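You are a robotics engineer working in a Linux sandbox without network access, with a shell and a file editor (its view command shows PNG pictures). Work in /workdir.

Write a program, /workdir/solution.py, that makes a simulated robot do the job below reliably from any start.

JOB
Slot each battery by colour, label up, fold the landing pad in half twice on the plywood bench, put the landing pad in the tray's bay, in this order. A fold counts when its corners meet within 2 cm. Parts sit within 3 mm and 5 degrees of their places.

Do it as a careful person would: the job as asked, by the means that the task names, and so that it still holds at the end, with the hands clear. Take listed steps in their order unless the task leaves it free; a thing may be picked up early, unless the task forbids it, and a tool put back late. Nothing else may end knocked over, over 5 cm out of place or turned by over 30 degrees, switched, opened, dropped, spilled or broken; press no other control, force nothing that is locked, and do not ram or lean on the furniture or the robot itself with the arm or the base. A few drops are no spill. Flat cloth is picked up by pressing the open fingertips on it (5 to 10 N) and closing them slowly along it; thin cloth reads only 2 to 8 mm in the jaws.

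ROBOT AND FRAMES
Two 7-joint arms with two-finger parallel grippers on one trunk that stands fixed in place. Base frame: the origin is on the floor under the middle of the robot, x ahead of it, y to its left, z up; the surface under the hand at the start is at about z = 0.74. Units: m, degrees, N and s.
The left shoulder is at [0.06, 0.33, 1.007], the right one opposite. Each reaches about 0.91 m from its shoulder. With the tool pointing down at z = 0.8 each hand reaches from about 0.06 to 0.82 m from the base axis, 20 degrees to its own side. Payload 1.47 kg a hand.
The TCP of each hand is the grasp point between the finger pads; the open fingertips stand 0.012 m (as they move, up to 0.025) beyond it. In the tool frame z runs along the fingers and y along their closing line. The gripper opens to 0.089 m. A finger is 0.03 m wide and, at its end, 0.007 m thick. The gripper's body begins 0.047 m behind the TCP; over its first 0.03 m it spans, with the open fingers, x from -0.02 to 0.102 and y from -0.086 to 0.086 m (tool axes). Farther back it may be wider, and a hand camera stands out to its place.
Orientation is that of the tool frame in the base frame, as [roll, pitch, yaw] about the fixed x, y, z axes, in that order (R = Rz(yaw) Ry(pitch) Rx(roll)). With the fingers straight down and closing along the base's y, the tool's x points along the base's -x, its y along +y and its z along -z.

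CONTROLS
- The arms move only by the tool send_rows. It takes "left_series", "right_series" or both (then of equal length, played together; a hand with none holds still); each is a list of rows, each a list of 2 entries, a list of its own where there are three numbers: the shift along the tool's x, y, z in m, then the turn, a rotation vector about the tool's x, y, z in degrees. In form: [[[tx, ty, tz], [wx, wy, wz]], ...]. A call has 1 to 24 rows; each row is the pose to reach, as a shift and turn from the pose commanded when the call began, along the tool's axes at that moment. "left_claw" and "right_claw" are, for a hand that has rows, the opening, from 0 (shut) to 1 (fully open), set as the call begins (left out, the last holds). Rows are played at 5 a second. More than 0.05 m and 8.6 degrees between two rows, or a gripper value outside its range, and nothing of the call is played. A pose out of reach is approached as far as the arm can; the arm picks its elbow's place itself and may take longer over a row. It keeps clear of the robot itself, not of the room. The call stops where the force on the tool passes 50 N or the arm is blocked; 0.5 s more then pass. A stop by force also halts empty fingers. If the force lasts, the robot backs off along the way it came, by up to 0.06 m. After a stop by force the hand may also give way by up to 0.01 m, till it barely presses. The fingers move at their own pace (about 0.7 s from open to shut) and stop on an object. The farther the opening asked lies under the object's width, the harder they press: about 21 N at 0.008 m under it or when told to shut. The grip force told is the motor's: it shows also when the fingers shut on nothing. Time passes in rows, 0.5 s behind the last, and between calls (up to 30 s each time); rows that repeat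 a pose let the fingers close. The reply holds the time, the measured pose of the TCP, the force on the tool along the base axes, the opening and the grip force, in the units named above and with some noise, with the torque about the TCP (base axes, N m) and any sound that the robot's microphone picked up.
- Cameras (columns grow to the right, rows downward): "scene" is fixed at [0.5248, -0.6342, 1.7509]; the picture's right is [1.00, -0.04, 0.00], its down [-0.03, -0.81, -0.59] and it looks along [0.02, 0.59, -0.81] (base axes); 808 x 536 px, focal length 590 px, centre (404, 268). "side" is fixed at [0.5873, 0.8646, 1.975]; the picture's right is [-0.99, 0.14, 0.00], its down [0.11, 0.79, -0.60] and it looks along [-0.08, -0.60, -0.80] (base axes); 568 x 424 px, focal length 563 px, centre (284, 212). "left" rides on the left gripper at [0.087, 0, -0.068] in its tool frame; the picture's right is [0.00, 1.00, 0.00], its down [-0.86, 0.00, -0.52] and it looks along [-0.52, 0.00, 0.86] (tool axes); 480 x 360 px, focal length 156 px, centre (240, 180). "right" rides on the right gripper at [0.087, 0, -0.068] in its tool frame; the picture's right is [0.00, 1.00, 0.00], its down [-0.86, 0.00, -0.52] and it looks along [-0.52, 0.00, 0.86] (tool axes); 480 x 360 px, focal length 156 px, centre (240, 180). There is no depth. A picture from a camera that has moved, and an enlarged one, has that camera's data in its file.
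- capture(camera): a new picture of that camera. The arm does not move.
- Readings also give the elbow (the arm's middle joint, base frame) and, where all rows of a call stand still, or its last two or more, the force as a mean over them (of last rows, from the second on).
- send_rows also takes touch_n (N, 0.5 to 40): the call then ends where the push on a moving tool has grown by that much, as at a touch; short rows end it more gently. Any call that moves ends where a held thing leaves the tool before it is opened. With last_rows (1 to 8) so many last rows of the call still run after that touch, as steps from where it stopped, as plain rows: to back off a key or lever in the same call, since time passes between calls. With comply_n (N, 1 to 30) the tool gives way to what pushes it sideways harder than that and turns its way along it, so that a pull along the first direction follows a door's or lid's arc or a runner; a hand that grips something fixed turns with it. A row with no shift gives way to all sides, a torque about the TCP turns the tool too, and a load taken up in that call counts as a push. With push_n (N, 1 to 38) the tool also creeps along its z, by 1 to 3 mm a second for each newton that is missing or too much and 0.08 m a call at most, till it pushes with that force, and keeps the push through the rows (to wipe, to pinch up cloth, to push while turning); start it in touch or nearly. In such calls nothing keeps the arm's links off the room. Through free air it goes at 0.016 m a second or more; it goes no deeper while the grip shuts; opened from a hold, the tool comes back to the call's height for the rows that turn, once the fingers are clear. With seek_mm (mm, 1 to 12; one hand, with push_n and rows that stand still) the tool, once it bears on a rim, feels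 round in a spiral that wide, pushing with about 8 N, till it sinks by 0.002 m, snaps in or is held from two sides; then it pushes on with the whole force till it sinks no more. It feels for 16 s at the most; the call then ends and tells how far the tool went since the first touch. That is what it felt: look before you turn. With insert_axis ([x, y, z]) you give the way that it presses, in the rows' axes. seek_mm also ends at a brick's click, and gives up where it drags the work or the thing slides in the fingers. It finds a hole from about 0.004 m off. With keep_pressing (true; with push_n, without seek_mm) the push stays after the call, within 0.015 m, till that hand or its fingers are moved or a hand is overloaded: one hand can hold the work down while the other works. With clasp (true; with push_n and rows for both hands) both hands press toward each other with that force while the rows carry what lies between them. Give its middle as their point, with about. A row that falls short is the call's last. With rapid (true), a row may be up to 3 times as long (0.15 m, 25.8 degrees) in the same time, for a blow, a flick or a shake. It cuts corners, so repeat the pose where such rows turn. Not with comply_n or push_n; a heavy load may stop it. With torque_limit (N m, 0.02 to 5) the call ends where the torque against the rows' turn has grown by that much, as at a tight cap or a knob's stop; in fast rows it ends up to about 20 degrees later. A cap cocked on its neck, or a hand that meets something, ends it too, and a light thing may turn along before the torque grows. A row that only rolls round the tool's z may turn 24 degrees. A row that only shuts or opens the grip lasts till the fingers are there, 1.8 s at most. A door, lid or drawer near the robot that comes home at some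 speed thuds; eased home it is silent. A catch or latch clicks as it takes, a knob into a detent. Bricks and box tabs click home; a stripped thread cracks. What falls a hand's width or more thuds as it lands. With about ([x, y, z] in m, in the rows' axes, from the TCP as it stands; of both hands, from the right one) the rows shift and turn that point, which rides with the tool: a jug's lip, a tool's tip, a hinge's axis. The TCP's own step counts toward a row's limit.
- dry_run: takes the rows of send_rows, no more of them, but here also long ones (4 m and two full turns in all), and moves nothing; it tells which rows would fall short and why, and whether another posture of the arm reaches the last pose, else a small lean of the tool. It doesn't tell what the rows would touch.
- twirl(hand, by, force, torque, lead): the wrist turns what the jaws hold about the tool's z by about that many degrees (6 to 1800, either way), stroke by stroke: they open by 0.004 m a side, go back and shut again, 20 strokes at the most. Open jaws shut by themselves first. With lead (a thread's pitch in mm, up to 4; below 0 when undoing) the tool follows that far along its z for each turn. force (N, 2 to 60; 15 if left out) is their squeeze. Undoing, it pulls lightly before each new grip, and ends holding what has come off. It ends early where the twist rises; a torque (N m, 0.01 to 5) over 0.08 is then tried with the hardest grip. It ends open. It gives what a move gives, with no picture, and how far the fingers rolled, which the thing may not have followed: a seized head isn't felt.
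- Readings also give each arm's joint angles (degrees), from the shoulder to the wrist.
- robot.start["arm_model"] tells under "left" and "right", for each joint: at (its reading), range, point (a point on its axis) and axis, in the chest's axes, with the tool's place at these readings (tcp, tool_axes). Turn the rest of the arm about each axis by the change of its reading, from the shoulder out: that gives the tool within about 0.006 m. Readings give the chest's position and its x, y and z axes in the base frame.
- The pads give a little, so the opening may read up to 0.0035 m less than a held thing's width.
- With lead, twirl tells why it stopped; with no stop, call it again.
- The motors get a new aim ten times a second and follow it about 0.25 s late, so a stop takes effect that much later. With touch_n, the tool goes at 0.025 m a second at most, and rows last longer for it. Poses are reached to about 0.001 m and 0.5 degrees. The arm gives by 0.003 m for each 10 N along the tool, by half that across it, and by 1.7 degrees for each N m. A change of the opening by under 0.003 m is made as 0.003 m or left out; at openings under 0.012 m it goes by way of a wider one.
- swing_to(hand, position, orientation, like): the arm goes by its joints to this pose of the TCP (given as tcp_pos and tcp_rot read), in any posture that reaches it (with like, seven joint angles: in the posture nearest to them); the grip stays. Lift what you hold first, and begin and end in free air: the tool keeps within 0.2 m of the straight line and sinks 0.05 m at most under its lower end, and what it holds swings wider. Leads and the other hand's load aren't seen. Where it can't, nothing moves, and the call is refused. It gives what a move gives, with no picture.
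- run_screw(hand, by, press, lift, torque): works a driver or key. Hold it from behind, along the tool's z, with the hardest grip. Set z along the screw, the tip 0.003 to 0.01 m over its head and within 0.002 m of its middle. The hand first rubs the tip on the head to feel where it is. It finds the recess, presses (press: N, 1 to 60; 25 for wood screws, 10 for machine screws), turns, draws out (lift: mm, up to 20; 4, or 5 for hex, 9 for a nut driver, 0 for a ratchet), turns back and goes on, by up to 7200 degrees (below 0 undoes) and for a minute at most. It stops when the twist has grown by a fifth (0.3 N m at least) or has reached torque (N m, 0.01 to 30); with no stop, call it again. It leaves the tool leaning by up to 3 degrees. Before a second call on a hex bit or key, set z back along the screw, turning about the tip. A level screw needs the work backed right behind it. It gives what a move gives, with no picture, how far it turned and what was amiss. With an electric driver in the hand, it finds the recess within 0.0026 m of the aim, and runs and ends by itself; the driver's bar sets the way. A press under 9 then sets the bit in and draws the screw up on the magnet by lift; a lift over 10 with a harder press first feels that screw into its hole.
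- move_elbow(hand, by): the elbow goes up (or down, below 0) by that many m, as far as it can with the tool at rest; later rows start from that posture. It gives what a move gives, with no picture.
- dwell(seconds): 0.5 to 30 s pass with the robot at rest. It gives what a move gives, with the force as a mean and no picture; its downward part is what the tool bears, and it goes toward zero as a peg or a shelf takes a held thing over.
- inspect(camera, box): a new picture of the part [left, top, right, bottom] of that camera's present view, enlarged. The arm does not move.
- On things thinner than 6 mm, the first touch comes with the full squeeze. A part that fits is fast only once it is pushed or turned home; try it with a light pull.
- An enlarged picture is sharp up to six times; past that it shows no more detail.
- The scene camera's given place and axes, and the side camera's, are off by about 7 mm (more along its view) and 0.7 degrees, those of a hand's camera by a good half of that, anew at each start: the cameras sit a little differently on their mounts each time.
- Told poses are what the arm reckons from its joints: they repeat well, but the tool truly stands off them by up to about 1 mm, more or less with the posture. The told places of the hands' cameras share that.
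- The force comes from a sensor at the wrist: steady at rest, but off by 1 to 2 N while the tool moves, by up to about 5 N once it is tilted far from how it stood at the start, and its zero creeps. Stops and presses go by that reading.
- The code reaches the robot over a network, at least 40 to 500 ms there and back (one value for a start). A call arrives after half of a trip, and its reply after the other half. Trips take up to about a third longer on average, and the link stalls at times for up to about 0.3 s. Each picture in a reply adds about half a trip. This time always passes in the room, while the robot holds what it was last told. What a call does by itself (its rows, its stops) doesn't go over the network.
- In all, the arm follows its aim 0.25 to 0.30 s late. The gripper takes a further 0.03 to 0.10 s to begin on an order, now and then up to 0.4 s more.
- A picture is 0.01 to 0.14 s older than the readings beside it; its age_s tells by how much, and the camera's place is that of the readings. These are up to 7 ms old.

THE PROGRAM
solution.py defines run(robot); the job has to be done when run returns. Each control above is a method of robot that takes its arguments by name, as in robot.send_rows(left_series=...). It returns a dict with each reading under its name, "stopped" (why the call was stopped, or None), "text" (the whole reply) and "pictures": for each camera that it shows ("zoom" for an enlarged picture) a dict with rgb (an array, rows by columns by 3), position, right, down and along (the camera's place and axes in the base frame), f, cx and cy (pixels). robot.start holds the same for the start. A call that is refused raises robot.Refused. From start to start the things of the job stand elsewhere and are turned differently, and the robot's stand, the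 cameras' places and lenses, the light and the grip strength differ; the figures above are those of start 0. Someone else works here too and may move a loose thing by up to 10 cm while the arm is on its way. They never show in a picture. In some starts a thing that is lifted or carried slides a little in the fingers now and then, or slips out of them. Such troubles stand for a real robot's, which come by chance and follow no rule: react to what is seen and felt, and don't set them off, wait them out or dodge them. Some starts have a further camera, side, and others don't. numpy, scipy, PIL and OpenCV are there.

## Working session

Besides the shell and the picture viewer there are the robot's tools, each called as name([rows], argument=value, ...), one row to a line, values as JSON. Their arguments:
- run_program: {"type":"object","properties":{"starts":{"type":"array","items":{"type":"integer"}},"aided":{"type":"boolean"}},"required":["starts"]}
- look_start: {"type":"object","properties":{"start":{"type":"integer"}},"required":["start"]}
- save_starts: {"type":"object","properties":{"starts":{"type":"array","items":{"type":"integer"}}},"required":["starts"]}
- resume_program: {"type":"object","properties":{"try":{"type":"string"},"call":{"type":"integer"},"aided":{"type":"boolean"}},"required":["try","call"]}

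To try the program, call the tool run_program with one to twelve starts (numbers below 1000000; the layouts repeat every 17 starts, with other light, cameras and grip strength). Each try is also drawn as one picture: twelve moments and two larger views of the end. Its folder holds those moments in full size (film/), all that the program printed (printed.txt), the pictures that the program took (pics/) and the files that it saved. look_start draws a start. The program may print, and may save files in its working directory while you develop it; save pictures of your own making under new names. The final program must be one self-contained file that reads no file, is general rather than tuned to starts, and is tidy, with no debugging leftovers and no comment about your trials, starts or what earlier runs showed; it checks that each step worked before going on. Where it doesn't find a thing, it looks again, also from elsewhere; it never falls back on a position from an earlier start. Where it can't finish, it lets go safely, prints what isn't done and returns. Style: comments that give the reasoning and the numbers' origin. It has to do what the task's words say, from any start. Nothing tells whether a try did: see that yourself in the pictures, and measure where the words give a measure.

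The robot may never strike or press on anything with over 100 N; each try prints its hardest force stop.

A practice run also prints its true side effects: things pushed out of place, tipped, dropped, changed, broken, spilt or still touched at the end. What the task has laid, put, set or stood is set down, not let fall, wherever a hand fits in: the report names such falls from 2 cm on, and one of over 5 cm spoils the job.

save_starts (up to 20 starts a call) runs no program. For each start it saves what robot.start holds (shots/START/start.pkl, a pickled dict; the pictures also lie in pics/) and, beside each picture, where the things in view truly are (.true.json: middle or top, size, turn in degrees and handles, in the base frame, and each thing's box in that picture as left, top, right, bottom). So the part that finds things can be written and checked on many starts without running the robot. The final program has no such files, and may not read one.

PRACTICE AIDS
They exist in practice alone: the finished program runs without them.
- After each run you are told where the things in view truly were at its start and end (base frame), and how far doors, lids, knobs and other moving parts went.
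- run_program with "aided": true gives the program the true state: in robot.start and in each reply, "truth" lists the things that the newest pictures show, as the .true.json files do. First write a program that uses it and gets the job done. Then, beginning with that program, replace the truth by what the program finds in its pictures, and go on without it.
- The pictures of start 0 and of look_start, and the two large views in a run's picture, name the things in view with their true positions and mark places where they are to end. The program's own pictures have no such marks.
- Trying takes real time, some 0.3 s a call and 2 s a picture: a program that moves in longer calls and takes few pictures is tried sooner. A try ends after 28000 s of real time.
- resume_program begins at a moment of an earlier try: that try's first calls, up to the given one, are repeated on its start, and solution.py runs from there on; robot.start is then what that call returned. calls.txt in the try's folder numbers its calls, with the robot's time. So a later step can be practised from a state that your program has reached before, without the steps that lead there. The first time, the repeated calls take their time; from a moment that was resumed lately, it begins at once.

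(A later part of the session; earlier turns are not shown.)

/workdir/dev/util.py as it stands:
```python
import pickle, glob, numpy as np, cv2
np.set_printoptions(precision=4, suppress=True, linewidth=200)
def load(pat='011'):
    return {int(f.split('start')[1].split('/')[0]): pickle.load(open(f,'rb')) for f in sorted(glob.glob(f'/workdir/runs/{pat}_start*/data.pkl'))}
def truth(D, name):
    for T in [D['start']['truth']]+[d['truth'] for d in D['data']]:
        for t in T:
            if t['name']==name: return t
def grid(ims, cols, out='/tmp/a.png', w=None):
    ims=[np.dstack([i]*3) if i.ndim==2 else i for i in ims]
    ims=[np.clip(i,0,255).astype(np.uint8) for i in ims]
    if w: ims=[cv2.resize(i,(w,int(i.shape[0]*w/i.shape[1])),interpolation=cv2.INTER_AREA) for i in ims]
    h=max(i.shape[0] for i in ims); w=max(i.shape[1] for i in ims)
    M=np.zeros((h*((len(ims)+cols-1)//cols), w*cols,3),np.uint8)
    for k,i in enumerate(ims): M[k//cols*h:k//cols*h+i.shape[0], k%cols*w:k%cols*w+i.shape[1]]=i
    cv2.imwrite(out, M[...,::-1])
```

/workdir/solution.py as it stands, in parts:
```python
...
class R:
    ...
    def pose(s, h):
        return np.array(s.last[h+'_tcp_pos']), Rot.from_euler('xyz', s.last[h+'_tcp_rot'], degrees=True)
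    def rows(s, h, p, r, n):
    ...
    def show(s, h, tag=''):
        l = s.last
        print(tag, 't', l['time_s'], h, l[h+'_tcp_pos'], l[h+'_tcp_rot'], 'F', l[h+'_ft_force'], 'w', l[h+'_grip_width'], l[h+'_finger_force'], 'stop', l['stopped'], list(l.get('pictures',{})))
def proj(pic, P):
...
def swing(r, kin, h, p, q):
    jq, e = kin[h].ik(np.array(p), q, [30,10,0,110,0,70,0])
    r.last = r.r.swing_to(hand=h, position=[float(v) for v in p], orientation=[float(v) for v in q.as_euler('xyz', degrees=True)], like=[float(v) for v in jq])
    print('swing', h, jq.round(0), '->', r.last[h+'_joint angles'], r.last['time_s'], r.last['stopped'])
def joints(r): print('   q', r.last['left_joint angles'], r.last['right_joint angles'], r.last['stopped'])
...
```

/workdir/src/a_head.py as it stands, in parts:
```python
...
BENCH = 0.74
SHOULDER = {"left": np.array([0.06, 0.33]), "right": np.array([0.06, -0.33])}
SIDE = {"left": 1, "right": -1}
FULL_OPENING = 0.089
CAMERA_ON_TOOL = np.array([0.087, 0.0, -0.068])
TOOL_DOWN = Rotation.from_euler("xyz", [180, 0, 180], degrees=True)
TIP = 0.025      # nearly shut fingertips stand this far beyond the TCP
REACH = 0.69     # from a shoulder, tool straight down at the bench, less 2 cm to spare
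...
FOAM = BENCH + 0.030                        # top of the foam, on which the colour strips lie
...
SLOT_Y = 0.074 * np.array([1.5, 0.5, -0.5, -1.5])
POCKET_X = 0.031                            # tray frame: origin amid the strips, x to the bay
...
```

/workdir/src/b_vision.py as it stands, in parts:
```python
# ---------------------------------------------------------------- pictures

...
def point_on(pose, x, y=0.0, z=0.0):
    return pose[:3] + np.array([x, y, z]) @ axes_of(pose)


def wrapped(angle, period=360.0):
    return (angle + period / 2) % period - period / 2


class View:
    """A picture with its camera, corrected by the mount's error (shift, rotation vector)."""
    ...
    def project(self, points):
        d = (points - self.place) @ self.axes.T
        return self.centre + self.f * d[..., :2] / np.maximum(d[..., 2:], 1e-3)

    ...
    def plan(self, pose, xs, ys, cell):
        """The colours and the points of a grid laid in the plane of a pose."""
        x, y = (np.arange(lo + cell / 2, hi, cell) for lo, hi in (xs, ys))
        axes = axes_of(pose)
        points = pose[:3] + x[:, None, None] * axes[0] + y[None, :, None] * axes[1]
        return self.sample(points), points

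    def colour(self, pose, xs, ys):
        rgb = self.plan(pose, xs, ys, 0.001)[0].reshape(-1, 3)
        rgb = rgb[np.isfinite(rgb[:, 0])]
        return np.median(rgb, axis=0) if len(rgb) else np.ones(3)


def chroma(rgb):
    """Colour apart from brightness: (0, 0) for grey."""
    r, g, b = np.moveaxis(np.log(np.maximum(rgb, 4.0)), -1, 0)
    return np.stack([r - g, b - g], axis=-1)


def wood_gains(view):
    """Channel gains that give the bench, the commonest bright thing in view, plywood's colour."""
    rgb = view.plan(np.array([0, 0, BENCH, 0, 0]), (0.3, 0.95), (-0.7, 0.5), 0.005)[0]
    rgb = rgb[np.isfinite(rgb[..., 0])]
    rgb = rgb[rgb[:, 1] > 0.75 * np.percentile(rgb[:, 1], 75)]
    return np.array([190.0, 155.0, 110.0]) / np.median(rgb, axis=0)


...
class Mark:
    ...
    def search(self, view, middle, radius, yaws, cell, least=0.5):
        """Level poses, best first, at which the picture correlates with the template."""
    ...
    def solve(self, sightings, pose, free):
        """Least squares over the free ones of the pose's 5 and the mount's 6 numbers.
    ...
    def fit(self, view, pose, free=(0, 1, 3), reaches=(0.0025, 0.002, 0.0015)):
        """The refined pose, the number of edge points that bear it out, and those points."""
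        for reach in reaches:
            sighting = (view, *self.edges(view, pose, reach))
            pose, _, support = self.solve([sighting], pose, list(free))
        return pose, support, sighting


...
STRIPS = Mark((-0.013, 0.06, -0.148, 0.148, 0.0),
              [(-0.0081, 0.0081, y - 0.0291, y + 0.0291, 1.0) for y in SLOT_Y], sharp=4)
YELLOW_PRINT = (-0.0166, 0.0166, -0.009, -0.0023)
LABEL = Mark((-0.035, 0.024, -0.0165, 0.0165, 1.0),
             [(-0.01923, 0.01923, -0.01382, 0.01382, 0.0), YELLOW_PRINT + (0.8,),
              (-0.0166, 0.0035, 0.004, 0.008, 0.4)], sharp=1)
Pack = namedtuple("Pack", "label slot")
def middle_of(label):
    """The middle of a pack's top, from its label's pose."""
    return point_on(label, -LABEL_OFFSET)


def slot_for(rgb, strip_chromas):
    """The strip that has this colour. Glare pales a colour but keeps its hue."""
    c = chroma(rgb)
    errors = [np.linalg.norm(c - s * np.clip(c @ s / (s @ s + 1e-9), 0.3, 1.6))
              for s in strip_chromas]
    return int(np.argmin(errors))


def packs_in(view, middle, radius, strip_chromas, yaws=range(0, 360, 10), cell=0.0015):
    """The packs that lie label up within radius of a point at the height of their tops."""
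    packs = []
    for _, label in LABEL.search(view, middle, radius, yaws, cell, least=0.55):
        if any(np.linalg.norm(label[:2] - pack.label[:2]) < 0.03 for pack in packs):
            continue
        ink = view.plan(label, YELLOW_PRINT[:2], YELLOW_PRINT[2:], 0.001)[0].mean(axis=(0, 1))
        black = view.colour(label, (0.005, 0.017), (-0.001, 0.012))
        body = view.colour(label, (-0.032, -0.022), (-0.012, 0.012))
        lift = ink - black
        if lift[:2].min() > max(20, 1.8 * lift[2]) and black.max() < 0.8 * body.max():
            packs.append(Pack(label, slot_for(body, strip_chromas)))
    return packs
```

View /tmp/a.png

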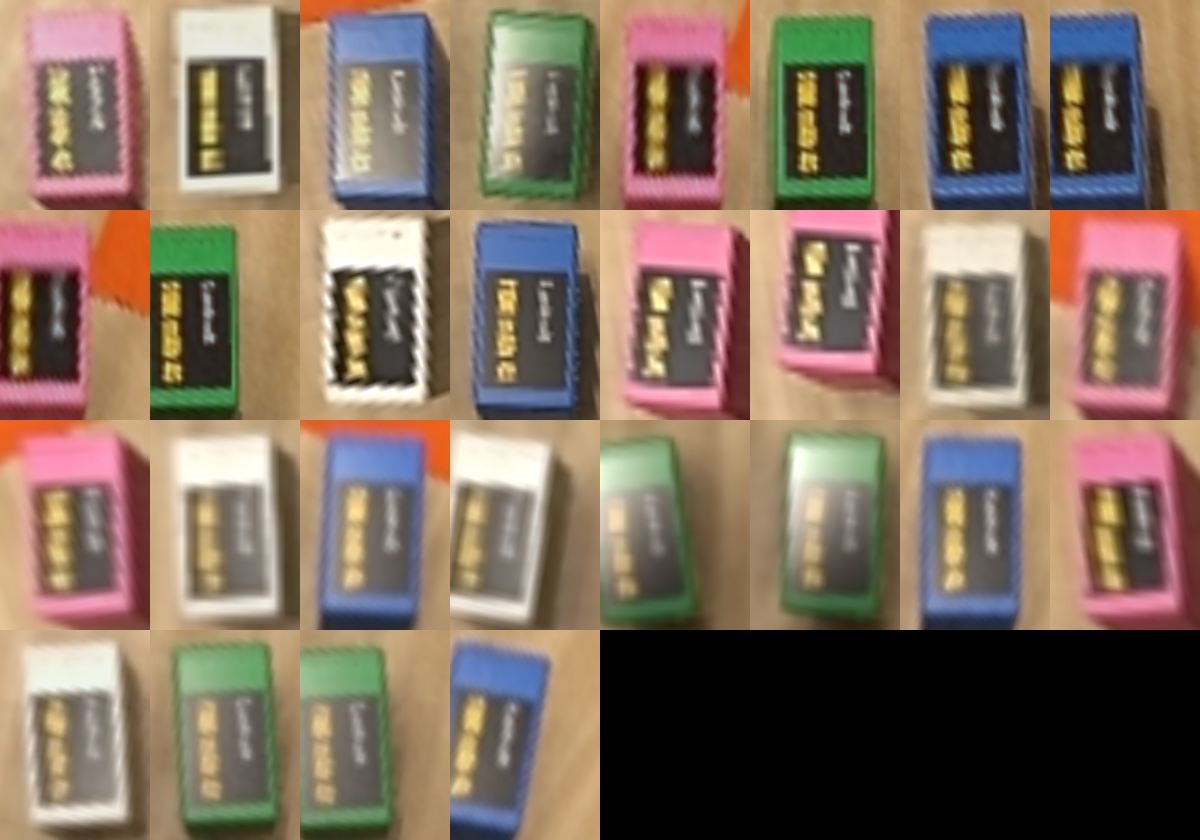

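```bash
cd /workdir; cat > /tmp/t.py <<'E'
import sys,time; sys.path.insert(0,'dev')
from util import *
exec(open('src/a_head.py').read()+open('src/b_vision.py').read())
A=load(); ims=[]
rows=[]
for st,D in A.items():
    v=View(D['data'][0]['wide'],np.zeros(6),np.ones(3)); g=wood_gains(v)
    for key,ds in (('wide',D['data'][:3]),('zoom',D['data'][:1]),('zoom',D['data'][5:9])):
      for d in ds:
        v=View(d[key],np.zeros(6),g)
        hits=LABEL.search(v,np.array([0.62,-0.1,0.773]),0.3,range(0,360,8),0.001,0.4) if d['tag'] in('over','strips') else LABEL.search(v,np.r_[v.place[:2],0.773],0.05,range(0,360,8),0.001,0.4)
        keep=[];got=set()
        for s,l in hits:
            if any(np.linalg.norm(l[:2]-k[:2])<0.003 and abs(wrapped(l[3]-k[3]))<20 for k in keep): continue
            keep.append(l)
            t=[t for t in d['truth'] if 'pack' in t['name'] and np.linalg.norm(middle_of(l)[:2]-t['centre'][:2])<0.015 and abs(wrapped(l[3]-t['yaw']))<15]
            if t and t[0]['name'] in got: continue
            if t: got.add(t[0]['name'])
            rgb=v.plan(l,(-.0166,.0166),(-.0125,.0125),0.001)[0]
            y=(np.minimum(rgb[...,0],rgb[...,1])-rgb[...,2]).mean(0)
            body = v.colour(l, (-0.032, -0.022), (-0.012, 0.012))
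            ang=np.degrees(np.arctan2(np.linalg.norm(l[:2]-v.place[:2]),v.place[2]-0.773))
            rows.append((bool(t),s,y[4:10].mean()-y[13:].mean(),y[13:].mean(),rgb[:,13:].max(2).mean()/body.max(),ang,st,key,d['tag'],t[0]['name'] if t else ''))
T=[r for r in rows if r[0]]; F=[r for r in rows if not r[0] and np.isfinite(r[2])]
print(len(T),len(F))
f=lambda r:' '.join('%.2f'%x for x in r[1:6])+' '+str(r[6:])
print('true low score'); [print(f(r)) for r in sorted(T,key=lambda r:r[1])[:25]]
print('true low yellow'); [print(f(r)) for r in sorted(T,key=lambda r:r[2])[:8]]
print('true black',max(r[3] for r in T),max(r[4] for r in T))
print('false'); [print(f(r)) for r in sorted([r for r in F if r[2]>15 and r[3]<20],key=lambda r:-r[1])[:15]]
E
python /tmp/t.py
```

```text
73 632
true low score
0.41 nan nan nan 50.40 (7, 'wide', 'strips', 'white flight pack')
0.42 -9.02 16.95 0.62 7.84 (16, 'zoom', 'over', 'green flight pack')
0.42 -7.38 15.35 0.59 8.02 (16, 'wide', 'over', 'green flight pack')
0.42 3.40 3.23 0.51 4.06 (5, 'zoom', 'pink', 'pink flight pack')
0.43 nan nan nan 52.89 (1, 'wide', 'strips', 'white flight pack')
0.44 24.24 -12.83 0.50 23.30 (1, 'zoom', 'over', 'blue flight pack')
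0.46 36.09 2.83 0.90 27.94 (12, 'wide', 'over', 'white flight pack')
0.47 23.80 -11.59 0.54 23.30 (1, 'wide', 'over', 'blue flight pack')
0.47 -15.80 21.45 0.65 7.16 (5, 'wide', 'over', 'green flight pack')
0.47 16.68 -4.70 0.57 23.45 (3, 'wide', 'over', 'blue flight pack')
0.49 30.70 7.43 0.92 27.93 (12, 'zoom', 'over', 'white flight pack')
0.49 -17.88 23.80 0.68 7.16 (5, 'zoom', 'over', 'green flight pack')
0.50 -9.44 16.08 0.51 6.16 (1, 'wide', 'over', 'green flight pack')
0.53 -9.51 15.84 0.52 6.16 (1, 'zoom', 'over', 'green flight pack')
0.55 32.72 6.65 0.64 14.15 (7, 'zoom', 'over', 'green flight pack')
0.56 34.47 7.34 0.65 14.13 (7, 'wide', 'over', 'green flight pack')
0.57 33.42 6.24 0.43 2.60 (16, 'zoom', 'white', 'white flight pack')
0.58 -52.22 51.99 0.71 21.93 (3, 'zoom', 'white', 'green flight pack')
0.60 37.06 6.99 0.43 2.09 (12, 'zoom', 'pink', 'pink flight pack')
0.61 38.76 6.24 0.42 3.00 (16, 'zoom', 'pink', 'pink flight pack')
0.62 57.69 4.70 0.40 2.22 (16, 'zoom', 'green', 'green flight pack')
0.64 70.01 4.00 0.46 3.90 (5, 'zoom', 'green', 'green flight pack')
0.65 31.85 7.31 0.46 1.48 (1, 'zoom', 'pink', 'pink flight pack')
0.65 47.47 3.90 0.46 2.90 (12, 'zoom', 'blue', 'blue flight pack')
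0.66 nan nan nan 48.84 (12, 'wide', 'strips', 'white flight pack')
true low yellow
0.53 -9.51 15.84 0.52 6.16 (1, 'zoom', 'over', 'green flight pack')
0.50 -9.44 16.08 0.51 6.16 (1, 'wide', 'over', 'green flight pack')
0.42 -9.02 16.95 0.62 7.84 (16, 'zoom', 'over', 'green flight pack')
0.42 -7.38 15.35 0.59 8.02 (16, 'wide', 'over', 'green flight pack')
0.47 23.80 -11.59 0.54 23.30 (1, 'wide', 'over', 'blue flight pack')
0.44 24.24 -12.83 0.50 23.30 (1, 'zoom', 'over', 'blue flight pack')
0.49 30.70 7.43 0.92 27.93 (12, 'zoom', 'over', 'white flight pack')
0.67 31.56 6.87 0.42 2.23 (1, 'zoom', 'white', 'white flight pack')
true black 51.986668 0.9234501
false
0.64 34.29 19.03 0.95 31.69 (3, 'wide', 'over', '')
0.58 33.29 16.70 1.00 26.63 (1, 'wide', 'over', '')
0.56 32.69 17.42 0.99 26.63 (1, 'zoom', 'over', '')
0.55 27.99 7.93 0.60 20.26 (3, 'zoom', 'blue', '')
0.54 69.91 7.22 0.61 22.01 (3, 'zoom', 'white', '')
0.53 46.93 17.64 1.10 47.37 (12, 'wide', 'over', '')
0.52 46.42 16.51 1.10 47.36 (12, 'zoom', 'over', '')
0.50 54.67 0.04 1.65 32.62 (7, 'zoom', 'over', '')
0.50 40.64 -43.40 0.58 44.46 (12, 'zoom', 'over', '')
0.50 51.32 3.20 1.00 4.07 (3, 'zoom', 'blue', '')
0.50 18.10 5.70 0.83 17.89 (3, 'zoom', 'white', '')
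0.49 28.06 1.61 0.69 7.91 (16, 'zoom', 'pink', '')
0.49 64.28 7.57 1.37 42.95 (12, 'zoom', 'over', '')
0.49 43.07 -43.01 0.55 44.38 (12, 'wide', 'over', '')
0.49 52.37 -0.54 1.73 32.62 (7, 'wide', 'over', '')
```

```bash
cd /workdir; python - <<'E'
s=open('src/b_vision.py').read()
i=s.index('def packs_in')
s=s[:i]+'''def packs_in(view, middle, radius, strip_chromas, yaws=range(0, 360, 8)):
    """The packs that lie label up within radius of a point at the height of their tops."""
    packs = []
    for _, label in LABEL.search(view, middle, radius, yaws, 0.001, least=0.58):
        if any(np.linalg.norm(label[:2] - pack.label[:2]) < 0.03 for pack in packs):
            continue
        ink, black = (view.plan(label, YELLOW_PRINT[:2], ys, 0.001)[0].mean(axis=(0, 1))
                      for ys in (YELLOW_PRINT[2:], (0.0, 0.012)))
        body = view.colour(label, (-0.032, -0.022), (-0.012, 0.012))
        ink_yellow, black_yellow = (rgb[:2].min() - rgb[2] for rgb in (ink, black))
        if ink_yellow > black_yellow + 20 and black_yellow < 15 and black.max() < 0.8 * body.max():
            packs.append(Pack(label, slot_for(body, strip_chromas)))
    return packs


'''
open('src/b_vision.py','w').write(s)
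E
cat > src/c_arms.py <<'E'
# ---------------------------------------------------------------- arms

def hand_pose(xy, z, yaw, tilt=(0.0, 0.0)):
    """A hand's pose: TCP, yaw from tool-down, and a tilt (rotation vector about base x, y).

    Yaw is not wrapped. It runs from 0 to 330 for the left wrist and from 0 to -330 for the
    right one, so that a straight line between two poses never meets the wrist's stop.
    """
    return np.r_[xy[:2], z, yaw, tilt]


def attitude(pose):
    return (Rotation.from_rotvec([pose[4], pose[5], 0], degrees=True)
            * Rotation.from_euler("z", pose[3], degrees=True) * TOOL_DOWN)


def pose_from(position, rotation, near_yaw):
    z = rotation.apply([0, 0, 1])
    tilt = np.array([z[1], -z[0], 0]) * np.arccos(np.clip(-z[2], -1, 1)) / (np.hypot(*z[:2]) + 1e-9)
    yaw = (Rotation.from_rotvec(-tilt) * rotation * TOOL_DOWN.inv()).as_rotvec(degrees=True)[2]
    return np.r_[position, near_yaw + wrapped(yaw - near_yaw), np.degrees(tilt[:2])]


def at_height(pose, z):
    return np.r_[pose[:2], z, pose[3:]]


def camera_at(place, yaw):
    """The upright hand pose that puts the hand's camera at a place."""
    tcp = place - attitude(hand_pose((0, 0), 0, yaw)).apply(CAMERA_ON_TOOL)
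    return hand_pose(tcp, tcp[2], yaw)


def reaches(hand, xy):
    return np.linalg.norm(xy[:2] - SHOULDER[hand]) < REACH


class Arms:
    """The robot's controls in terms of poses in the base frame, and its cameras as views."""

    def __init__(self, robot):
        self.robot, self.reply = robot, robot.start
        self.mounts = {camera: np.zeros(6) for camera in ("left", "right", "scene")}
        self.gains = {}

    def pose(self, hand):
        joints = self.reply[hand + "_joint angles"]
        rotation = Rotation.from_euler("xyz", self.reply[hand + "_tcp_rot"], degrees=True)
        # With the elbow up, joints 1, 3 and 7 are about upright and add up to the yaw.
        rough_yaw = SIDE[hand] * (180 + joints[6] - joints[0] - joints[2])
        return pose_from(np.array(self.reply[hand + "_tcp_pos"]), rotation, rough_yaw)

    def width(self, hand):
        return self.reply[hand + "_grip_width"]

    def swing(self, hand, pose):
        """Go through free air into the elbow-up posture, in which the joints have most room."""
        x, y = pose[:2] - SHOULDER[hand]
        inward = -SIDE[hand] * np.degrees(np.arctan2(y, x))
        like = [inward, 0, 0, 110, 0, 70, SIDE[hand] * pose[3] - 180 + inward]
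        self.reply = self.robot.swing_to(
            hand=hand, position=pose[:3].tolist(), like=[float(q) for q in like],
            orientation=attitude(pose).as_euler("xyz", degrees=True).tolist())

    def play(self, poses, openings=None, **options):
        """One call: a row for each pose of each hand. Returns why it stopped early, or None."""
        for hand, series in poses.items():
            now = self.pose(hand)
            back = attitude(now).inv()
            options[hand + "_series"] = [
                [back.apply(pose[:3] - now[:3]).tolist(),
                 (back * attitude(pose)).as_rotvec(degrees=True).tolist()] for pose in series]
        for hand, opening in (openings or {}).items():
            options[hand + "_claw"] = float(np.clip(opening / FULL_OPENING, 0, 1))
        self.reply = self.robot.send_rows(**options)
        return self.reply["stopped"]

    def go(self, paths, step=0.04, openings=None, **options):
        """Follow each hand's waypoints, in step with one another, by step (m) a row at most."""
        stops = np.array([[self.pose(hand), *path] for hand, path in paths.items()])
        rows = []
        for k in range(stops.shape[1] - 1):
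            leg = stops[:, k + 1] - stops[:, k]
            count = 1 + int(max(np.linalg.norm(leg[:, :3], axis=1).max() / step,
                                np.linalg.norm(leg[:, 3:], axis=1).max() / 7.0))
            rows += [stops[:, k] + leg * (i + 1) / count for i in range(count)]
        for first in range(0, len(rows), 24):
            series = np.array(rows[first:first + 24]).swapaxes(0, 1)
            stopped = self.play(dict(zip(paths, series)), openings, **options)
            if stopped:
                return stopped
        return None

    def move(self, hand, *path, opening=None, **options):
        openings = None if opening is None else {hand: opening}
        return self.go({hand: path}, openings=openings, **options)

    def set_opening(self, hand, opening):
        self.play({hand: [self.pose(hand)]}, {hand: opening})

    def travel(self, hand, pose, height, **options):
        """Up to a clear height, across, and down to the pose."""
        now = self.pose(hand)
        path = [at_height(now, height)] if now[2] < height - 0.005 else []
        if pose[2] < height - 0.005:
            path.append(at_height(pose, height))
        return self.move(hand, *path, pose, **options)

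    def look(self, camera, around=None, radius=0.0):
        """A new view: the whole picture, or enlarged on a level square around a point."""
        picture = self.robot.capture(camera=camera)["pictures"][camera]
        if camera not in self.gains:
            self.gains[camera] = wood_gains(View(picture, self.mounts[camera], np.ones(3)))
        view = View(picture, self.mounts[camera], self.gains[camera])
        if around is None:
            return view
        square = np.array([[-1, -1, 0], [-1, 1, 0], [1, -1, 0], [1, 1, 0]]) * np.r_[radius * np.ones(2), 0]
        pixels, size = view.project(around[:3] + square), np.array(view.rgb.shape[1::-1])
        half = size / 2 * np.clip((np.ptp(pixels, axis=0) / size).max(), 1 / 6, 1)
        middle = np.clip((pixels.min(axis=0) + pixels.max(axis=0)) / 2, half, size - half)
        box = [int(v) for v in np.r_[middle - half, middle + half]]
        picture = self.robot.inspect(camera=camera, box=box)["pictures"]["zoom"]
        return View(picture, self.mounts[camera], self.gains[camera])


E
cat > dev/wrap.py <<'E'


# ======================= dev wrapper (not part of the final program)
import pickle as _pk, traceback as _tb, builtins as _bi
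np.set_printoptions(precision=4, suppress=True, linewidth=220)
_LOG = open('log.txt', 'w')
def log(*a):
    _bi.print(*a, file=_LOG); _LOG.flush()
class _Proxy:
    def __init__(s, robot):
        s._r = robot; s.start = dict(robot.start); s.Refused = robot.Refused; s.n = 0; s.pics = {}; s.truth = robot.start.get('truth')
    def __getattr__(s, name):
        def call(**kw):
            import sys
            f = sys._getframe(1); chain = []
            while f and f.f_code.co_name != 'run' and len(chain) < 8:
                chain.append(f.f_code.co_name); f = f.f_back
            r = getattr(s._r, name)(**kw); s.n += 1
            if 'truth' in r: s.truth = r['truth']
            where = '<'.join(c for c in chain if c not in ('play', 'go', 'move', 'travel'))
            if r.get('pictures'):
                for k, p in r['pictures'].items(): s.pics[s.n] = dict(pic=p, cam=kw.get('camera'), truth=r.get('truth'), where=where)
                log(f'#{s.n} {name} {kw} [{where}]')
            elif 'time_s' in r:
                hs = [h for h in ('left', 'right') if h+'_series' in kw or kw.get('hand') == h]
                opt = {k: (round(v, 2) if isinstance(v, float) else v) for k, v in kw.items() if not k.endswith('series') and k not in ('like', 'position', 'orientation', 'hand')}
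                log(f"#{s.n} {r['time_s']} {name if name != 'send_rows' else ''} [{where}] {opt}", *[f"{h[0]}: {r[h+'_tcp_pos']} {r[h+'_tcp_rot']} F{r[h+'_ft_force']} w{r[h+'_grip_width']}/{r[h+'_finger_force']}" for h in hs], ('STOP ' + str(r['stopped'])) if r['stopped'] else '', r.get('sound', '') or '')
                if r['stopped'] or 'seek_mm' in kw or 'sound' in r['text']: log('      TEXT', r['text'].replace('\n', ' | ')[:700])
            return r
        return call
def true(name):
    for t in PROXY.truth or []:
        if t['name'].startswith(name): return t
_run = run
def run(robot):
    global PROXY
    PROXY = _Proxy(robot)
    try:
        (DEV if 'DEV' in globals() else _run)(PROXY)
    except BaseException:
        log(_tb.format_exc()); _bi.print(_tb.format_exc()[-600:])
    finally:
        _pk.dump(PROXY.pics, open('pics.pkl', 'wb'))
E
cat > dev/x1.py <<'E'
NAMES=['green','pink','white','blue']
def run(robot):
    arms = Arms(robot)
    arms.swing('left', hand_pose((0.36, 0.40), 1.05, 90))
    arms.swing('right', hand_pose((0.56, -0.2), 1.02, -180))
    v = arms.look('right'); views=[v]
    tray = STRIPS.search(v, np.array([0.55, -0.3, FOAM]), 0.35, range(-40, 41, 4), 0.002, 0.3)[0]
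    log('tray', tray); tray = tray[1]
    S=[]
    for yaw, dx, dy, H in ((-270,0,-0.06,0.27),(-180,0.02,0,0.19),(-90,0,0.06,0.27),(-90,0.03,0.15,0.15)):
        arms.move('right', camera_at(point_on(tray,dx,dy,H), yaw))
        w = arms.look('right', tray, (0.04,0.16))
        h = STRIPS.search(w, tray, 0.02, [tray[3]], 0.001, 0.2)[0]
        p, sup, s = STRIPS.fit(w, h[1], free=(0,1,2,3)); S.append(s); log(h[0], p, sup)
    tray, m, sup = STRIPS.solve(S, tray, [0,1,3,5,6,7,8,9,10]); log('cal', tray, m, sup)
    arms.mounts['right'] = m
    sc=[chroma(S[1][0].colour(tray,(-.005,.005),(y-.02,y+.02))) for y in SLOT_Y]
    arms.move('right', hand_pose((0.36,-0.3),1.0,-90))
    v = arms.look('scene', np.array([0.62,-0.05,0.773]), (0.2,0.28))
    packs = packs_in(v, np.array([0.62,-0.05,0.773]), 0.28, sc)
    log(packs)
    for pack in sorted(packs, key=lambda p: p.label[1]):
        label = pack.label
        if not reaches('right', middle_of(label)): log('far'); continue
        for k in range(4):
            over = hand_pose(middle_of(label), 0.83, -90+wrapped(label[3]+90,180))
            arms.travel('right', over, 0.83, opening=0.05)
            v = arms.look('right', label, 0.06)
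            near = packs_in(v, label, 0.04, sc)
            near = [p for p in near if p.slot==pack.slot]
            if not near:
                near = [p for p in packs_in(arms.look('right'), label, 0.15, sc) if p.slot==pack.slot]
                log('moved?', near)
                if not near: break
                label = near[0].label; continue
            label, sup, _ = LABEL.fit(v, near[0].label)
            log('hover', NAMES[pack.slot], middle_of(label), label[3], sup, true(NAMES[pack.slot]))
            if np.linalg.norm(middle_of(label)[:2]-arms.pose('right')[:2])<0.01: break
        if not near: continue
        over = hand_pose(middle_of(label), 0.81, -90+wrapped(label[3]+90,180))
        arms.move('right', over)
        arms.move('right', at_height(over, 0.7845), touch_n=4)
        arms.set_opening('right', 0.0)
        def inhand(label, tag):
            v = arms.look('right', label, 0.06)
            hits = LABEL.search(v, label, 0.015, [label[3]], 0.001, 0.3)
            if not hits: log('no label'); return v, label
            a, sa, _ = LABEL.fit(v, np.r_[hits[0][1][:4], 0], free=(0,1,3))
            b, sb, _ = LABEL.fit(v, a, free=(0,1,2,3,4))
            P = arms.pose('right'); back = attitude(P).inv()
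            log(tag, round(hits[0][0],2), 'fixed', back.apply(middle_of(a)-P[:3])*1e3, round(a[3]-P[3],2), sa, 'free', back.apply(middle_of(b)-P[:3])*1e3, round(b[3]-P[3],2), round(b[4],2), sb, true(NAMES[pack.slot]))
            return v, a
        v, label = inhand(label, 'gripped')
        P0 = arms.pose('right')
        def carried(P):
            d = attitude(P)*attitude(P0).inv()
            return np.r_[P[:3]+d.apply(label[:3]-P0[:3]), label[3]+P[3]-P0[3], 0]
        pocket = point_on(tray, POCKET_X, SLOT_Y[pack.slot])
        rise = FOAM+0.004-BENCH
        goal = hand_pose(pocket, P0[2]+rise, tray[3]-90)
        if arms.travel('right', goal, P0[2]+0.046, step=0.03) or arms.width('right')<0.02:
            arms.look('right'); arms.look('scene', label, 0.2); arms.move('right', at_height(arms.pose('right'),0.9)); arms.look('right'); continue
        for k in range(3):
            P = arms.pose('right')
            v, l = inhand(carried(P), 'over')
            t, sup, _ = STRIPS.fit(v, tray); log('  tray', (t-tray)[[0,1,3]]*[1e3,1e3,1], sup)
            pocket = point_on(np.r_[t[:3],tray[3],0], POCKET_X, SLOT_Y[pack.slot]); pocket = point_on(t, POCKET_X, SLOT_Y[pack.slot])
            err = pocket[:2]-middle_of(l)[:2]; ey = wrapped(t[3]-90-l[3],180); log('  err', err*1e3, ey)
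            if np.abs(err).max()<0.0003 and abs(ey)<0.5: break
            arms.move('right', hand_pose(P[:2]+err, goal[2], P[3]+ey))
        P = arms.pose('right')
        down = at_height(P, FOAM+TIP+0.0015)
        if arms.move('right', down, step=0.004, touch_n=4):
            arms.play({'right':[arms.pose('right')]*3}, push_n=10, seek_mm=4)
        arms.move('right', at_height(arms.pose('right'), 0.785), step=0.002, touch_n=3)
        arms.set_opening('right', 0.044)
        arms.move('right', at_height(P, 0.835))
        v = arms.look('right', pocket, 0.06)
        near = packs_in(v, np.r_[pocket[:2],0.777], 0.02, sc)
        if near:
            b, sb, _ = LABEL.fit(v, near[0].label, free=(0,1,2,3,4)); log('slotted', (middle_of(b)-pocket)*1e3, b[3:], sb, true(NAMES[pack.slot]))
E
cat src/a_head.py src/b_vision.py src/c_arms.py dev/x1.py dev/wrap.py > solution.py; python -c "import solution"
```

```text
(no output)
```

run_program(starts=[0,3,16], aided=true)

```text
start 0: the program ran to its end; ended at 155 s after 101 calls; force stops 0; side effects: none; picture: runs/012_start0/film.png
truly, at the start (base frame, m): green flight pack middle [0.62, -0.113, 0.756], turned -98.0 degrees; pink flight pack middle [0.568, -0.027, 0.756], turned -95.0 degrees; white flight pack middle [0.541, -0.11, 0.756], turned -74.0 degrees; blue flight pack middle [0.662, 0.009, 0.756], turned -113.0 degrees; landing pad middle [0.728, 0.26, 0.741], its own corners [[0.603, 0.454, 0.741], [0.539, 0.133, 0.741], [0.864, 0.073, 0.741], [0.789, 0.272, 0.741]], 88% lying open; plywood bench top [0.625, -0.225, 0.74], turned -90.0 degrees; tray's bay top [0.714, -0.35, 0.744], turned -90.0 degrees; grey field tray middle [0.67, -0.35, 0.758], turned -90.0 degrees
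truly, at the end (base frame, m): green flight pack middle [0.541, -0.461, 0.772], turned -71.0 degrees; pink flight pack middle [0.533, -0.314, 0.756], turned -89.0 degrees; white flight pack middle [0.543, -0.38, 0.772], turned -91.0 degrees; blue flight pack middle [0.662, 0.009, 0.756], turned -113.0 degrees; landing pad middle [0.728, 0.26, 0.741], its own corners [[0.603, 0.454, 0.741], [0.539, 0.133, 0.741], [0.864, 0.073, 0.741], [0.789, 0.272, 0.741]], 88% lying open; plywood bench top [0.625, -0.225, 0.74], turned -90.0 degrees; tray's bay top [0.743, -0.509, 0.744], turned -71.0 degrees; grey field tray middle [0.702, -0.523, 0.758], turned -71.0 degrees

start 3: the program ran to its end; ended at 163 s after 129 calls; force stops 0; side effects: none; picture: runs/012_start3/film.png
truly, at the start (base frame, m): green flight pack middle [0.614, -0.195, 0.756], turned -85.0 degrees; pink flight pack middle [0.533, -0.056, 0.757], turned -74.0 degrees; white flight pack middle [0.551, -0.185, 0.756], turned -79.0 degrees; blue flight pack middle [0.621, -0.062, 0.756], turned -89.0 degrees; landing pad middle [0.607, 0.132, 0.741], its own corners [[0.43, 0.278, 0.741], [0.464, -0.048, 0.741], [0.796, -0.003, 0.741], [0.66, 0.16, 0.741]], 89% lying open; plywood bench top [0.625, -0.325, 0.74], turned -90.0 degrees; tray's bay top [0.714, -0.45, 0.744], turned -90.0 degrees
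truly, at the end (base frame, m): green flight pack middle [0.521, -0.633, 0.772], turned -64.0 degrees; pink flight pack middle [0.539, -0.411, 0.756], turned -91.0 degrees; white flight pack middle [0.52, -0.478, 0.756], turned -149.0 degrees; blue flight pack middle [0.53, -0.551, 0.774], turned -69.0 degrees; landing pad middle [0.607, 0.132, 0.741], its own corners [[0.43, 0.278, 0.741], [0.465, -0.048, 0.741], [0.796, -0.003, 0.741], [0.66, 0.16, 0.741]], 89% lying open; plywood bench top [0.625, -0.325, 0.74], turned -90.0 degrees; tray's bay top [0.729, -0.652, 0.744], turned -64.0 degrees; grey field tray middle [0.69, -0.672, 0.758], turned -64.0 degrees; white lead middle [0.6, 0.535, 0.742]

start 16: the program ran to its end; ended at 200 s after 117 calls; force stops 0; side effects: none; picture: runs/012_start16/film.png
truly, at the start (base frame, m): green flight pack middle [0.624, -0.235, 0.756], turned -59.0 degrees; pink flight pack middle [0.532, -0.066, 0.756], turned -104.0 degrees; white flight pack middle [0.52, -0.178, 0.756], turned -109.0 degrees; blue flight pack middle [0.669, -0.097, 0.756], turned -101.0 degrees; landing pad middle [0.601, 0.171, 0.741], its own corners [[0.435, 0.331, 0.741], [0.447, 0.003, 0.741], [0.777, 0.021, 0.741], [0.658, 0.197, 0.741]], 88% lying open; plywood bench top [0.625, -0.325, 0.74], turned -90.0 degrees; tray's bay top [0.714, -0.45, 0.744], turned -90.0 degrees; grey field tray middle [0.67, -0.45, 0.758], turned -90.0 degrees
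truly, at the end (base frame, m): green flight pack middle [0.549, -0.629, 0.772], turned -67.0 degrees; pink flight pack middle [0.529, -0.412, 0.756], turned -85.0 degrees; white flight pack middle [0.524, -0.485, 0.756], turned -146.0 degrees; blue flight pack middle [0.535, -0.551, 0.756], turned -68.0 degrees; landing pad middle [0.601, 0.171, 0.741], its own corners [[0.435, 0.331, 0.741], [0.447, 0.003, 0.741], [0.777, 0.021, 0.741], [0.658, 0.197, 0.741]], 88% lying open; plywood bench top [0.625, -0.325, 0.74], turned -90.0 degrees; tray's bay top [0.755, -0.662, 0.744], turned -67.0 degrees; grey field tray middle [0.715, -0.679, 0.758], turned -67.0 degrees; white lead middle [0.6, 0.535, 0.742]
```

```bash
cd /workdir; cut -c1-330 runs/012_start0/log.txt | head -90
```

```text
#1 2.0 swing_to [swing] {} l: [0.36, 0.3998, 1.0499] [-179.9, -0.1, -89.6] F[-0.2, 0.0, 0.0] w0.0888/0.0  
#2 6.2 swing_to [swing] {} r: [0.5598, -0.1999, 1.0199] [180.0, 0.0, -0.1] F[0.0, -0.1, 0.1] w0.0888/0.0  
#3 capture {'camera': 'right'} [look]
tray (np.float32(0.9746891), array([ 0.504, -0.348,  0.77 ,  0.   ,  0.   ]))
#4 11.2  [] {} r: [0.504, -0.3215, 0.9719] [-180.0, 0.2, -89.8] F[-0.1, -0.1, 0.2] w0.0888/0.1  
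#5 capture {'camera': 'right'} [look]
#6 inspect {'camera': 'right', 'box': [96, 0, 386, 217]} [look]
0.9827372 [ 0.5089 -0.3475  0.7705 -0.1639  0.    ] 62
#7 15.7  [] {} r: [0.4371, -0.3482, 0.8926] [180.0, 0.1, -0.2] F[0.2, 0.2, -0.1] w0.0888/0.1  
#8 capture {'camera': 'right'} [look]
#9 inspect {'camera': 'right', 'box': [74, 0, 401, 245]} [look]
0.98975074 [ 0.5042 -0.3492  0.7704 -0.0449  0.    ] 64
#10 20.2  [] {} r: [0.5046, -0.3743, 0.9716] [179.8, 0.2, 90.1] F[0.6, -0.1, -0.1] w0.0888/0.0  
#11 capture {'camera': 'right'} [look]
#12 inspect {'camera': 'right', 'box': [92, 0, 384, 219]} [look]
0.9785083 [ 0.5047 -0.3537  0.7722 -0.1211  0.    ] 54
#13 22.9  [] {} r: [0.5334, -0.2848, 0.8527] [179.9, 0.2, 89.9] F[0.2, -0.2, 0.1] w0.0888/0.0  
#14 capture {'camera': 'right'} [look]
#15 inspect {'camera': 'right', 'box': [60, 68, 342, 279]} [look]
0.94398594 [ 0.5054 -0.3515  0.7729 -0.121   0.    ] 54
cal [ 0.5068 -0.3508  0.77    0.1819  0.    ] [-0.0001 -0.001  -0.0004  0.436   0.4785 -0.0325] 236
#16 26.1  [] {} r: [0.3605, -0.3012, 0.9994] [179.8, 0.1, 89.9] F[0.0, 0.1, -0.1] w0.0888/0.1  
#17 capture {'camera': 'scene'} [look]
#18 inspect {'camera': 'scene', 'box': [256, 211, 652, 473]} [look]
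[Pack(label=array([  0.6637,   0.0208,   0.773 , 248.    ,   0.    ]), slot=3), Pack(label=array([  0.5713,  -0.0157,   0.773 , 264.    ,   0.    ]), slot=1), Pack(label=array([  0.5469,  -0.1   ,   0.773 , 288.    ,   0.    ]), slot=2), Pack(label=array([  0.6235,  -0.1027,   0.773 , 264.    ,   0.    ]), slot=0)]
#19 35.0  [] {'right_claw': 0.56} r: [0.6227, -0.0949, 0.8312] [-179.7, -0.3, 84.4] F[0.3, 0.1, 0.1] w0.05/0.0  
#20 capture {'camera': 'right'} [look]
#21 inspect {'camera': 'right', 'box': [160, 129, 308, 240]} [look]
hover green [ 0.6206 -0.1126  0.773 ] 262.38636452900295 16 {'name': 'green flight pack', 'centre': [0.62, -0.113, 0.756], 'size': [0.062, 0.034, 0.033], 'yaw': -98.0, 'tilt': 0, 'foot_top_z': [0.74, 0.773]}
#22 38.1  [] {'right_claw': 0.56} r: [0.6206, -0.112, 0.8286] [-179.7, 0.3, 82.2] F[0.0, 0.2, 0.1] w0.05/0.0  
#23 capture {'camera': 'right'} [look]
#24 inspect {'camera': 'right', 'box': [153, 126, 306, 241]} [look]
hover green [ 0.6207 -0.1125  0.773 ] 262.3341908890602 16 {'name': 'green flight pack', 'centre': [0.62, -0.113, 0.756], 'size': [0.062, 0.034, 0.033], 'yaw': -98.0, 'tilt': 0, 'foot_top_z': [0.74, 0.773]}
#25 40.5  [] {} r: [0.6204, -0.1123, 0.81] [179.8, -0.3, 82.2] F[-0.1, 0.0, 0.3] w0.05/0.1  
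#26 42.4  [] {'touch_n': 4} r: [0.6205, -0.1129, 0.7842] [179.9, -0.3, 82.2] F[0.2, 0.2, 0.3] w0.05/0.0  
#27 43.9  [set_opening] {'right_claw': 0.0} r: [0.6203, -0.1132, 0.7843] [179.8, 0.1, 82.4] F[0.1, -0.2, 0.3] w0.034/20.7  
#28 capture {'camera': 'right'} [look<inhand]
#29 inspect {'camera': 'right', 'box': [117, 129, 336, 293]} [look<inhand]
gripped 0.56 fixed [ 0.8336 -1.8317 11.2922] 359.99 8 free [ 6.9477 -0.6683  5.4791] 359.72 3.42 10 {'name': 'green flight pack', 'centre': [0.62, -0.113, 0.757], 'size': [0.062, 0.034, 0.033], 'yaw': -98.0, 'tilt': 0, 'foot_top_z': [0.74, 0.773]}
#30 47.6  [] {} r: [0.538, -0.2404, 0.8186] [-179.8, -0.2, 90.4] F[-0.1, 0.0, -1.1] w0.034/21.6  
#31 capture {'camera': 'right'} [look<inhand]
#32 inspect {'camera': 'right', 'box': [122, 131, 345, 298]} [look<inhand]
over 0.59 fixed [ 0.599   0.2463 11.3135] 360.17 9 free [ 6.0545 -0.8086  5.4454] 360.21 0.25 13 {'name': 'green flight pack', 'centre': [0.538, -0.24, 0.791], 'size': [0.062, 0.034, 0.033], 'yaw': -90.0, 'tilt': 1, 'foot_top_z': [0.774, 0.808]}
  tray [ 0.2897 -0.1627  0.0356] 31
  err [-0.5785 -0.0402] -0.35118453379135417
#33 50.0  [] {} r: [0.538, -0.2387, 0.8181] [-179.8, 0.4, 89.9] F[-0.1, 0.1, -1.1] w0.034/20.8  
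#34 capture {'camera': 'right'} [look<inhand]
#35 inspect {'camera': 'right', 'box': [121, 131, 345, 298]} [look<inhand]
over 0.57 fixed [ 0.4531  0.3079 11.2581] 359.86 8 free [-0.2199  0.2318  6.8324] 360.08 -33.78 9 {'name': 'green flight pack', 'centre': [0.538, -0.239, 0.79], 'size': [0.062, 0.034, 0.033], 'yaw': -90.0, 'tilt': 1, 'foot_top_z': [0.774, 0.807]}
  tray [ 0.2713  0.2846 -0.0034] 33
  err [-0.588  -1.0478] 0.42275274037899635
#36 52.2  [] {} r: [0.5367, -0.2409, 0.8188] [179.7, -0.2, 90.4] F[-0.2, 0.2, -1.2] w0.034/20.7  
#37 capture {'camera': 'right'} [look<inhand]
#38 inspect {'camera': 'right', 'box': [122, 132, 345, 299]} [look<inhand]
over 0.56 fixed [ 1.1357 -0.0538 11.3319] 359.54 8 free [ 5.963  -0.988   6.1165] 359.88 0.09 11 {'name': 'green flight pack', 'centre': [0.537, -0.241, 0.79], 'size': [0.062, 0.034, 0.033], 'yaw': -90.0, 'tilt': 0, 'foot_top_z': [0.774, 0.807]}
  tray [0.0376 0.2887 0.0011] 30
  err [0.7414 0.3575] 0.24245576661127188
#39 54.5  [] {} r: [0.5378, -0.24, 0.8178] [-179.8, -0.2, 90.4] F[0.1, 0.1, -1.3] w0.034/20.9  
#40 56.8  [] {'touch_n': 4} r: [0.5377, -0.2399, 0.8006] [-179.9, -0.1, 90.4] F[0.5, 0.0, -0.1] w0.034/21.3 STOP stopped in row 6 (right hand): the force on the tool changed by as much as was asked; the commanded pose now lies on the row's line, as far along as the tool got 
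      TEXT time_s: 56.8 | left_tcp_pos: [0.36, 0.3998, 1.0498] | left_tcp_rot: [180.0, 0.0, -89.9] | left_ft_force: [0.0, 0.3, 0.0] | left_wrist_torque: [-0.05, 0.01, 0.0] | left_grip_width: 0.0888 | left_finger_force: 0.0 | left_joint angles: [-11.6, -33.7, -1.2, 133.7, -0.7, 79.9, -102.3] | left_elbow: [-0.057, 0.3071, 1.28] |
#41 74.2  [] {'push_n': 10, 'seek_mm': 4} r: [0.5382, -0.2399, 0.8003] [179.9, 0.1, 90.2] F[-1.0, -0.1, 6.4] w0.034/20.8  
      TEXT time_s: 74.2 | left_tcp_pos: [0.3598, 0.3999, 1.0498] | left_tcp_rot: [180.0, 0.0, -89.9] | left_ft_force: [-0.1, 0.1, -0.1] | left_mean force: [-0.05, 0.13, 0.01] | left_wrist_torque: [-0.02, 0.0, 0.0] | left_grip_width: 0.0888 | left_finger_force: 0.1 | left_joint angles: [-11.5, -33.7, -1.2, 133.7, -0.7, 79.9, -102
#42 75.6  [] {'touch_n': 3} r: [0.5382, -0.24, 0.8003] [179.8, 0.1, 90.2] F[0.2, 0.4, 0.8] w0.034/21.1 STOP stopped in row 3 (right hand): the force on the tool changed by as much as was asked; the commanded pose now lies on the row's line, as far along as the tool got 
      TEXT time_s: 75.6 | left_tcp_pos: [0.36, 0.3998, 1.0498] | left_tcp_rot: [180.0, 0.0, -89.9] | left_ft_force: [-0.2, 0.0, 0.1] | left_wrist_torque: [0.01, -0.02, -0.01] | left_grip_width: 0.0888 | left_finger_force: 0.0 | left_joint angles: [-11.5, -33.7, -1.2, 133.7, -0.7, 79.9, -102.3] | left_elbow: [-0.057, 0.3071, 1.28
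#43 76.9  [set_opening] {'right_claw': 0.49} r: [0.5372, -0.24, 0.8004] [179.9, 0.1, 90.7] F[-0.1, 0.2, 0.2] w0.0435/0.1  
#44 78.0  [] {} r: [0.5383, -0.2401, 0.8349] [-179.8, -0.5, 90.1] F[0.0, -0.1, 0.6] w0.0435/0.0  
#45 capture {'camera': 'right'} [look]
#46 inspect {'camera': 'right', 'box': [163, 121, 309, 231]} [look]
slotted [ 1.1206  1.6998 19.6571] [270.3826   9.1349] 14 {'name': 'green flight pack', 'centre': [0.538, -0.24, 0.772], 'size': [0.062, 0.034, 0.033], 'yaw': -90.0, 'tilt': 0, 'foot_top_z': [0.756, 0.789]}
#47 80.8  [] {'right_claw': 0.56} r: [0.545, -0.0957, 0.8298] [-179.9, 0.2, 108.2] F[0.1, 0.0, -0.2] w0.0496/0.0  
#48 capture {'camera': 'right'} [look]
#49 inspect {'camera': 'right', 'box': [160, 112, 336, 244]} [look]
hover white [ 0.5413 -0.1102  0.773 ] 286.25078814789634 16 {'name': 'white flight pack', 'centre': [0.541, -0.11, 0.756], 'size': [0.062, 0.034, 0.033], 'yaw': -74.0, 'tilt': 0, 'foot_top_z': [0.74, 0.773]}
#50 83.1  [] {'right_claw': 0.56} r: [0.5409, -0.1095, 0.8295] [180.0, 0.0, 106.2] F[-0.1, 0.2, 0.2] w0.0496/0.1  
#51 capture {'camera': 'right'} [look]
#52 inspect {'camera': 'right', 'box': [162, 116, 333, 244]} [look]
hover white [ 0.5414 -0.1101  0.773 ] 286.30767431722563 16 {'name': 'white flight pack', 'centre': [0.541, -0.11, 0.756], 'size': [0.062, 0.034, 0.033], 'yaw': -74.0, 'tilt': 0, 'foot_top_z': [0.74, 0.773]}
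#53 85.5  [] {} r: [0.541, -0.1098, 0.8102] [180.0, 0.1, 106.2] F[0.1, 0.2, 0.2] w0.0496/0.0  
#54 87.4  [] {'touch_n': 4} r: [0.5413, -0.1099, 0.7841] [180.0, 0.1, 106.2] F[-0.1, 0.1, 0.1] w0.0496/0.0  
#55 89.0  [set_opening] {'right_claw': 0.0} r: [0.5414, -0.1103, 0.7843] [179.9, -0.4, 106.7] F[0.2, 0.2, 0.2] w0.034/21.6  
#56 capture {'camera': 'right'} [look<inhand]
#57 inspect {'camera': 'right', 'box': [151, 128, 360, 284]} [look<inhand]
gripped 0.82 fixed [ 0.931  -0.1987 11.3064] 360.46 16 free [ 0.4689 -0.1931 11.6877] 360.4 0.13 16 {'name': 'white flight pack', 'centre': [0.541, -0.11, 0.756], 'size': [0.062, 0.034, 0.033], 'yaw': -73.0, 'tilt': 0, 'foot_top_z': [0.74, 0.773]}
#58 93.5  [] {} r: [0.5373, -0.3881, 0.8201] [-179.8, 0.3, 89.7] F[0.2, -0.1, 0.0] w0.034/21.2  
#59 capture {'camera': 'right'} [look<inhand]
#60 inspect {'camera': 'right', 'box': [124, 132, 348, 299]} [look<inhand]
over 0.77 fixed [ 1.5395 -0.0303 11.2345] 360.62 16 free [ 1.1595 -0.0323 11.6666] 360.68 -0.63 16 {'name': 'white flight pack', 'centre': [0.537, -0.388, 0.792], 'size': [0.062, 0.034, 0.033], 'yaw': -90.0, 'tilt': 1, 'foot_top_z': [0.775, 0.809]}
  tray [ 1.2115 -2.1724 -0.0218] 7
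  err [ 1.8321 -3.2211] -0.1570772882100755
#61 95.6  [] {} r: [0.5395, -0.3887, 0.8201] [-179.8, 0.1, 89.8] F[-2.1, 3.0, 4.2] w0.034/20.9  
```

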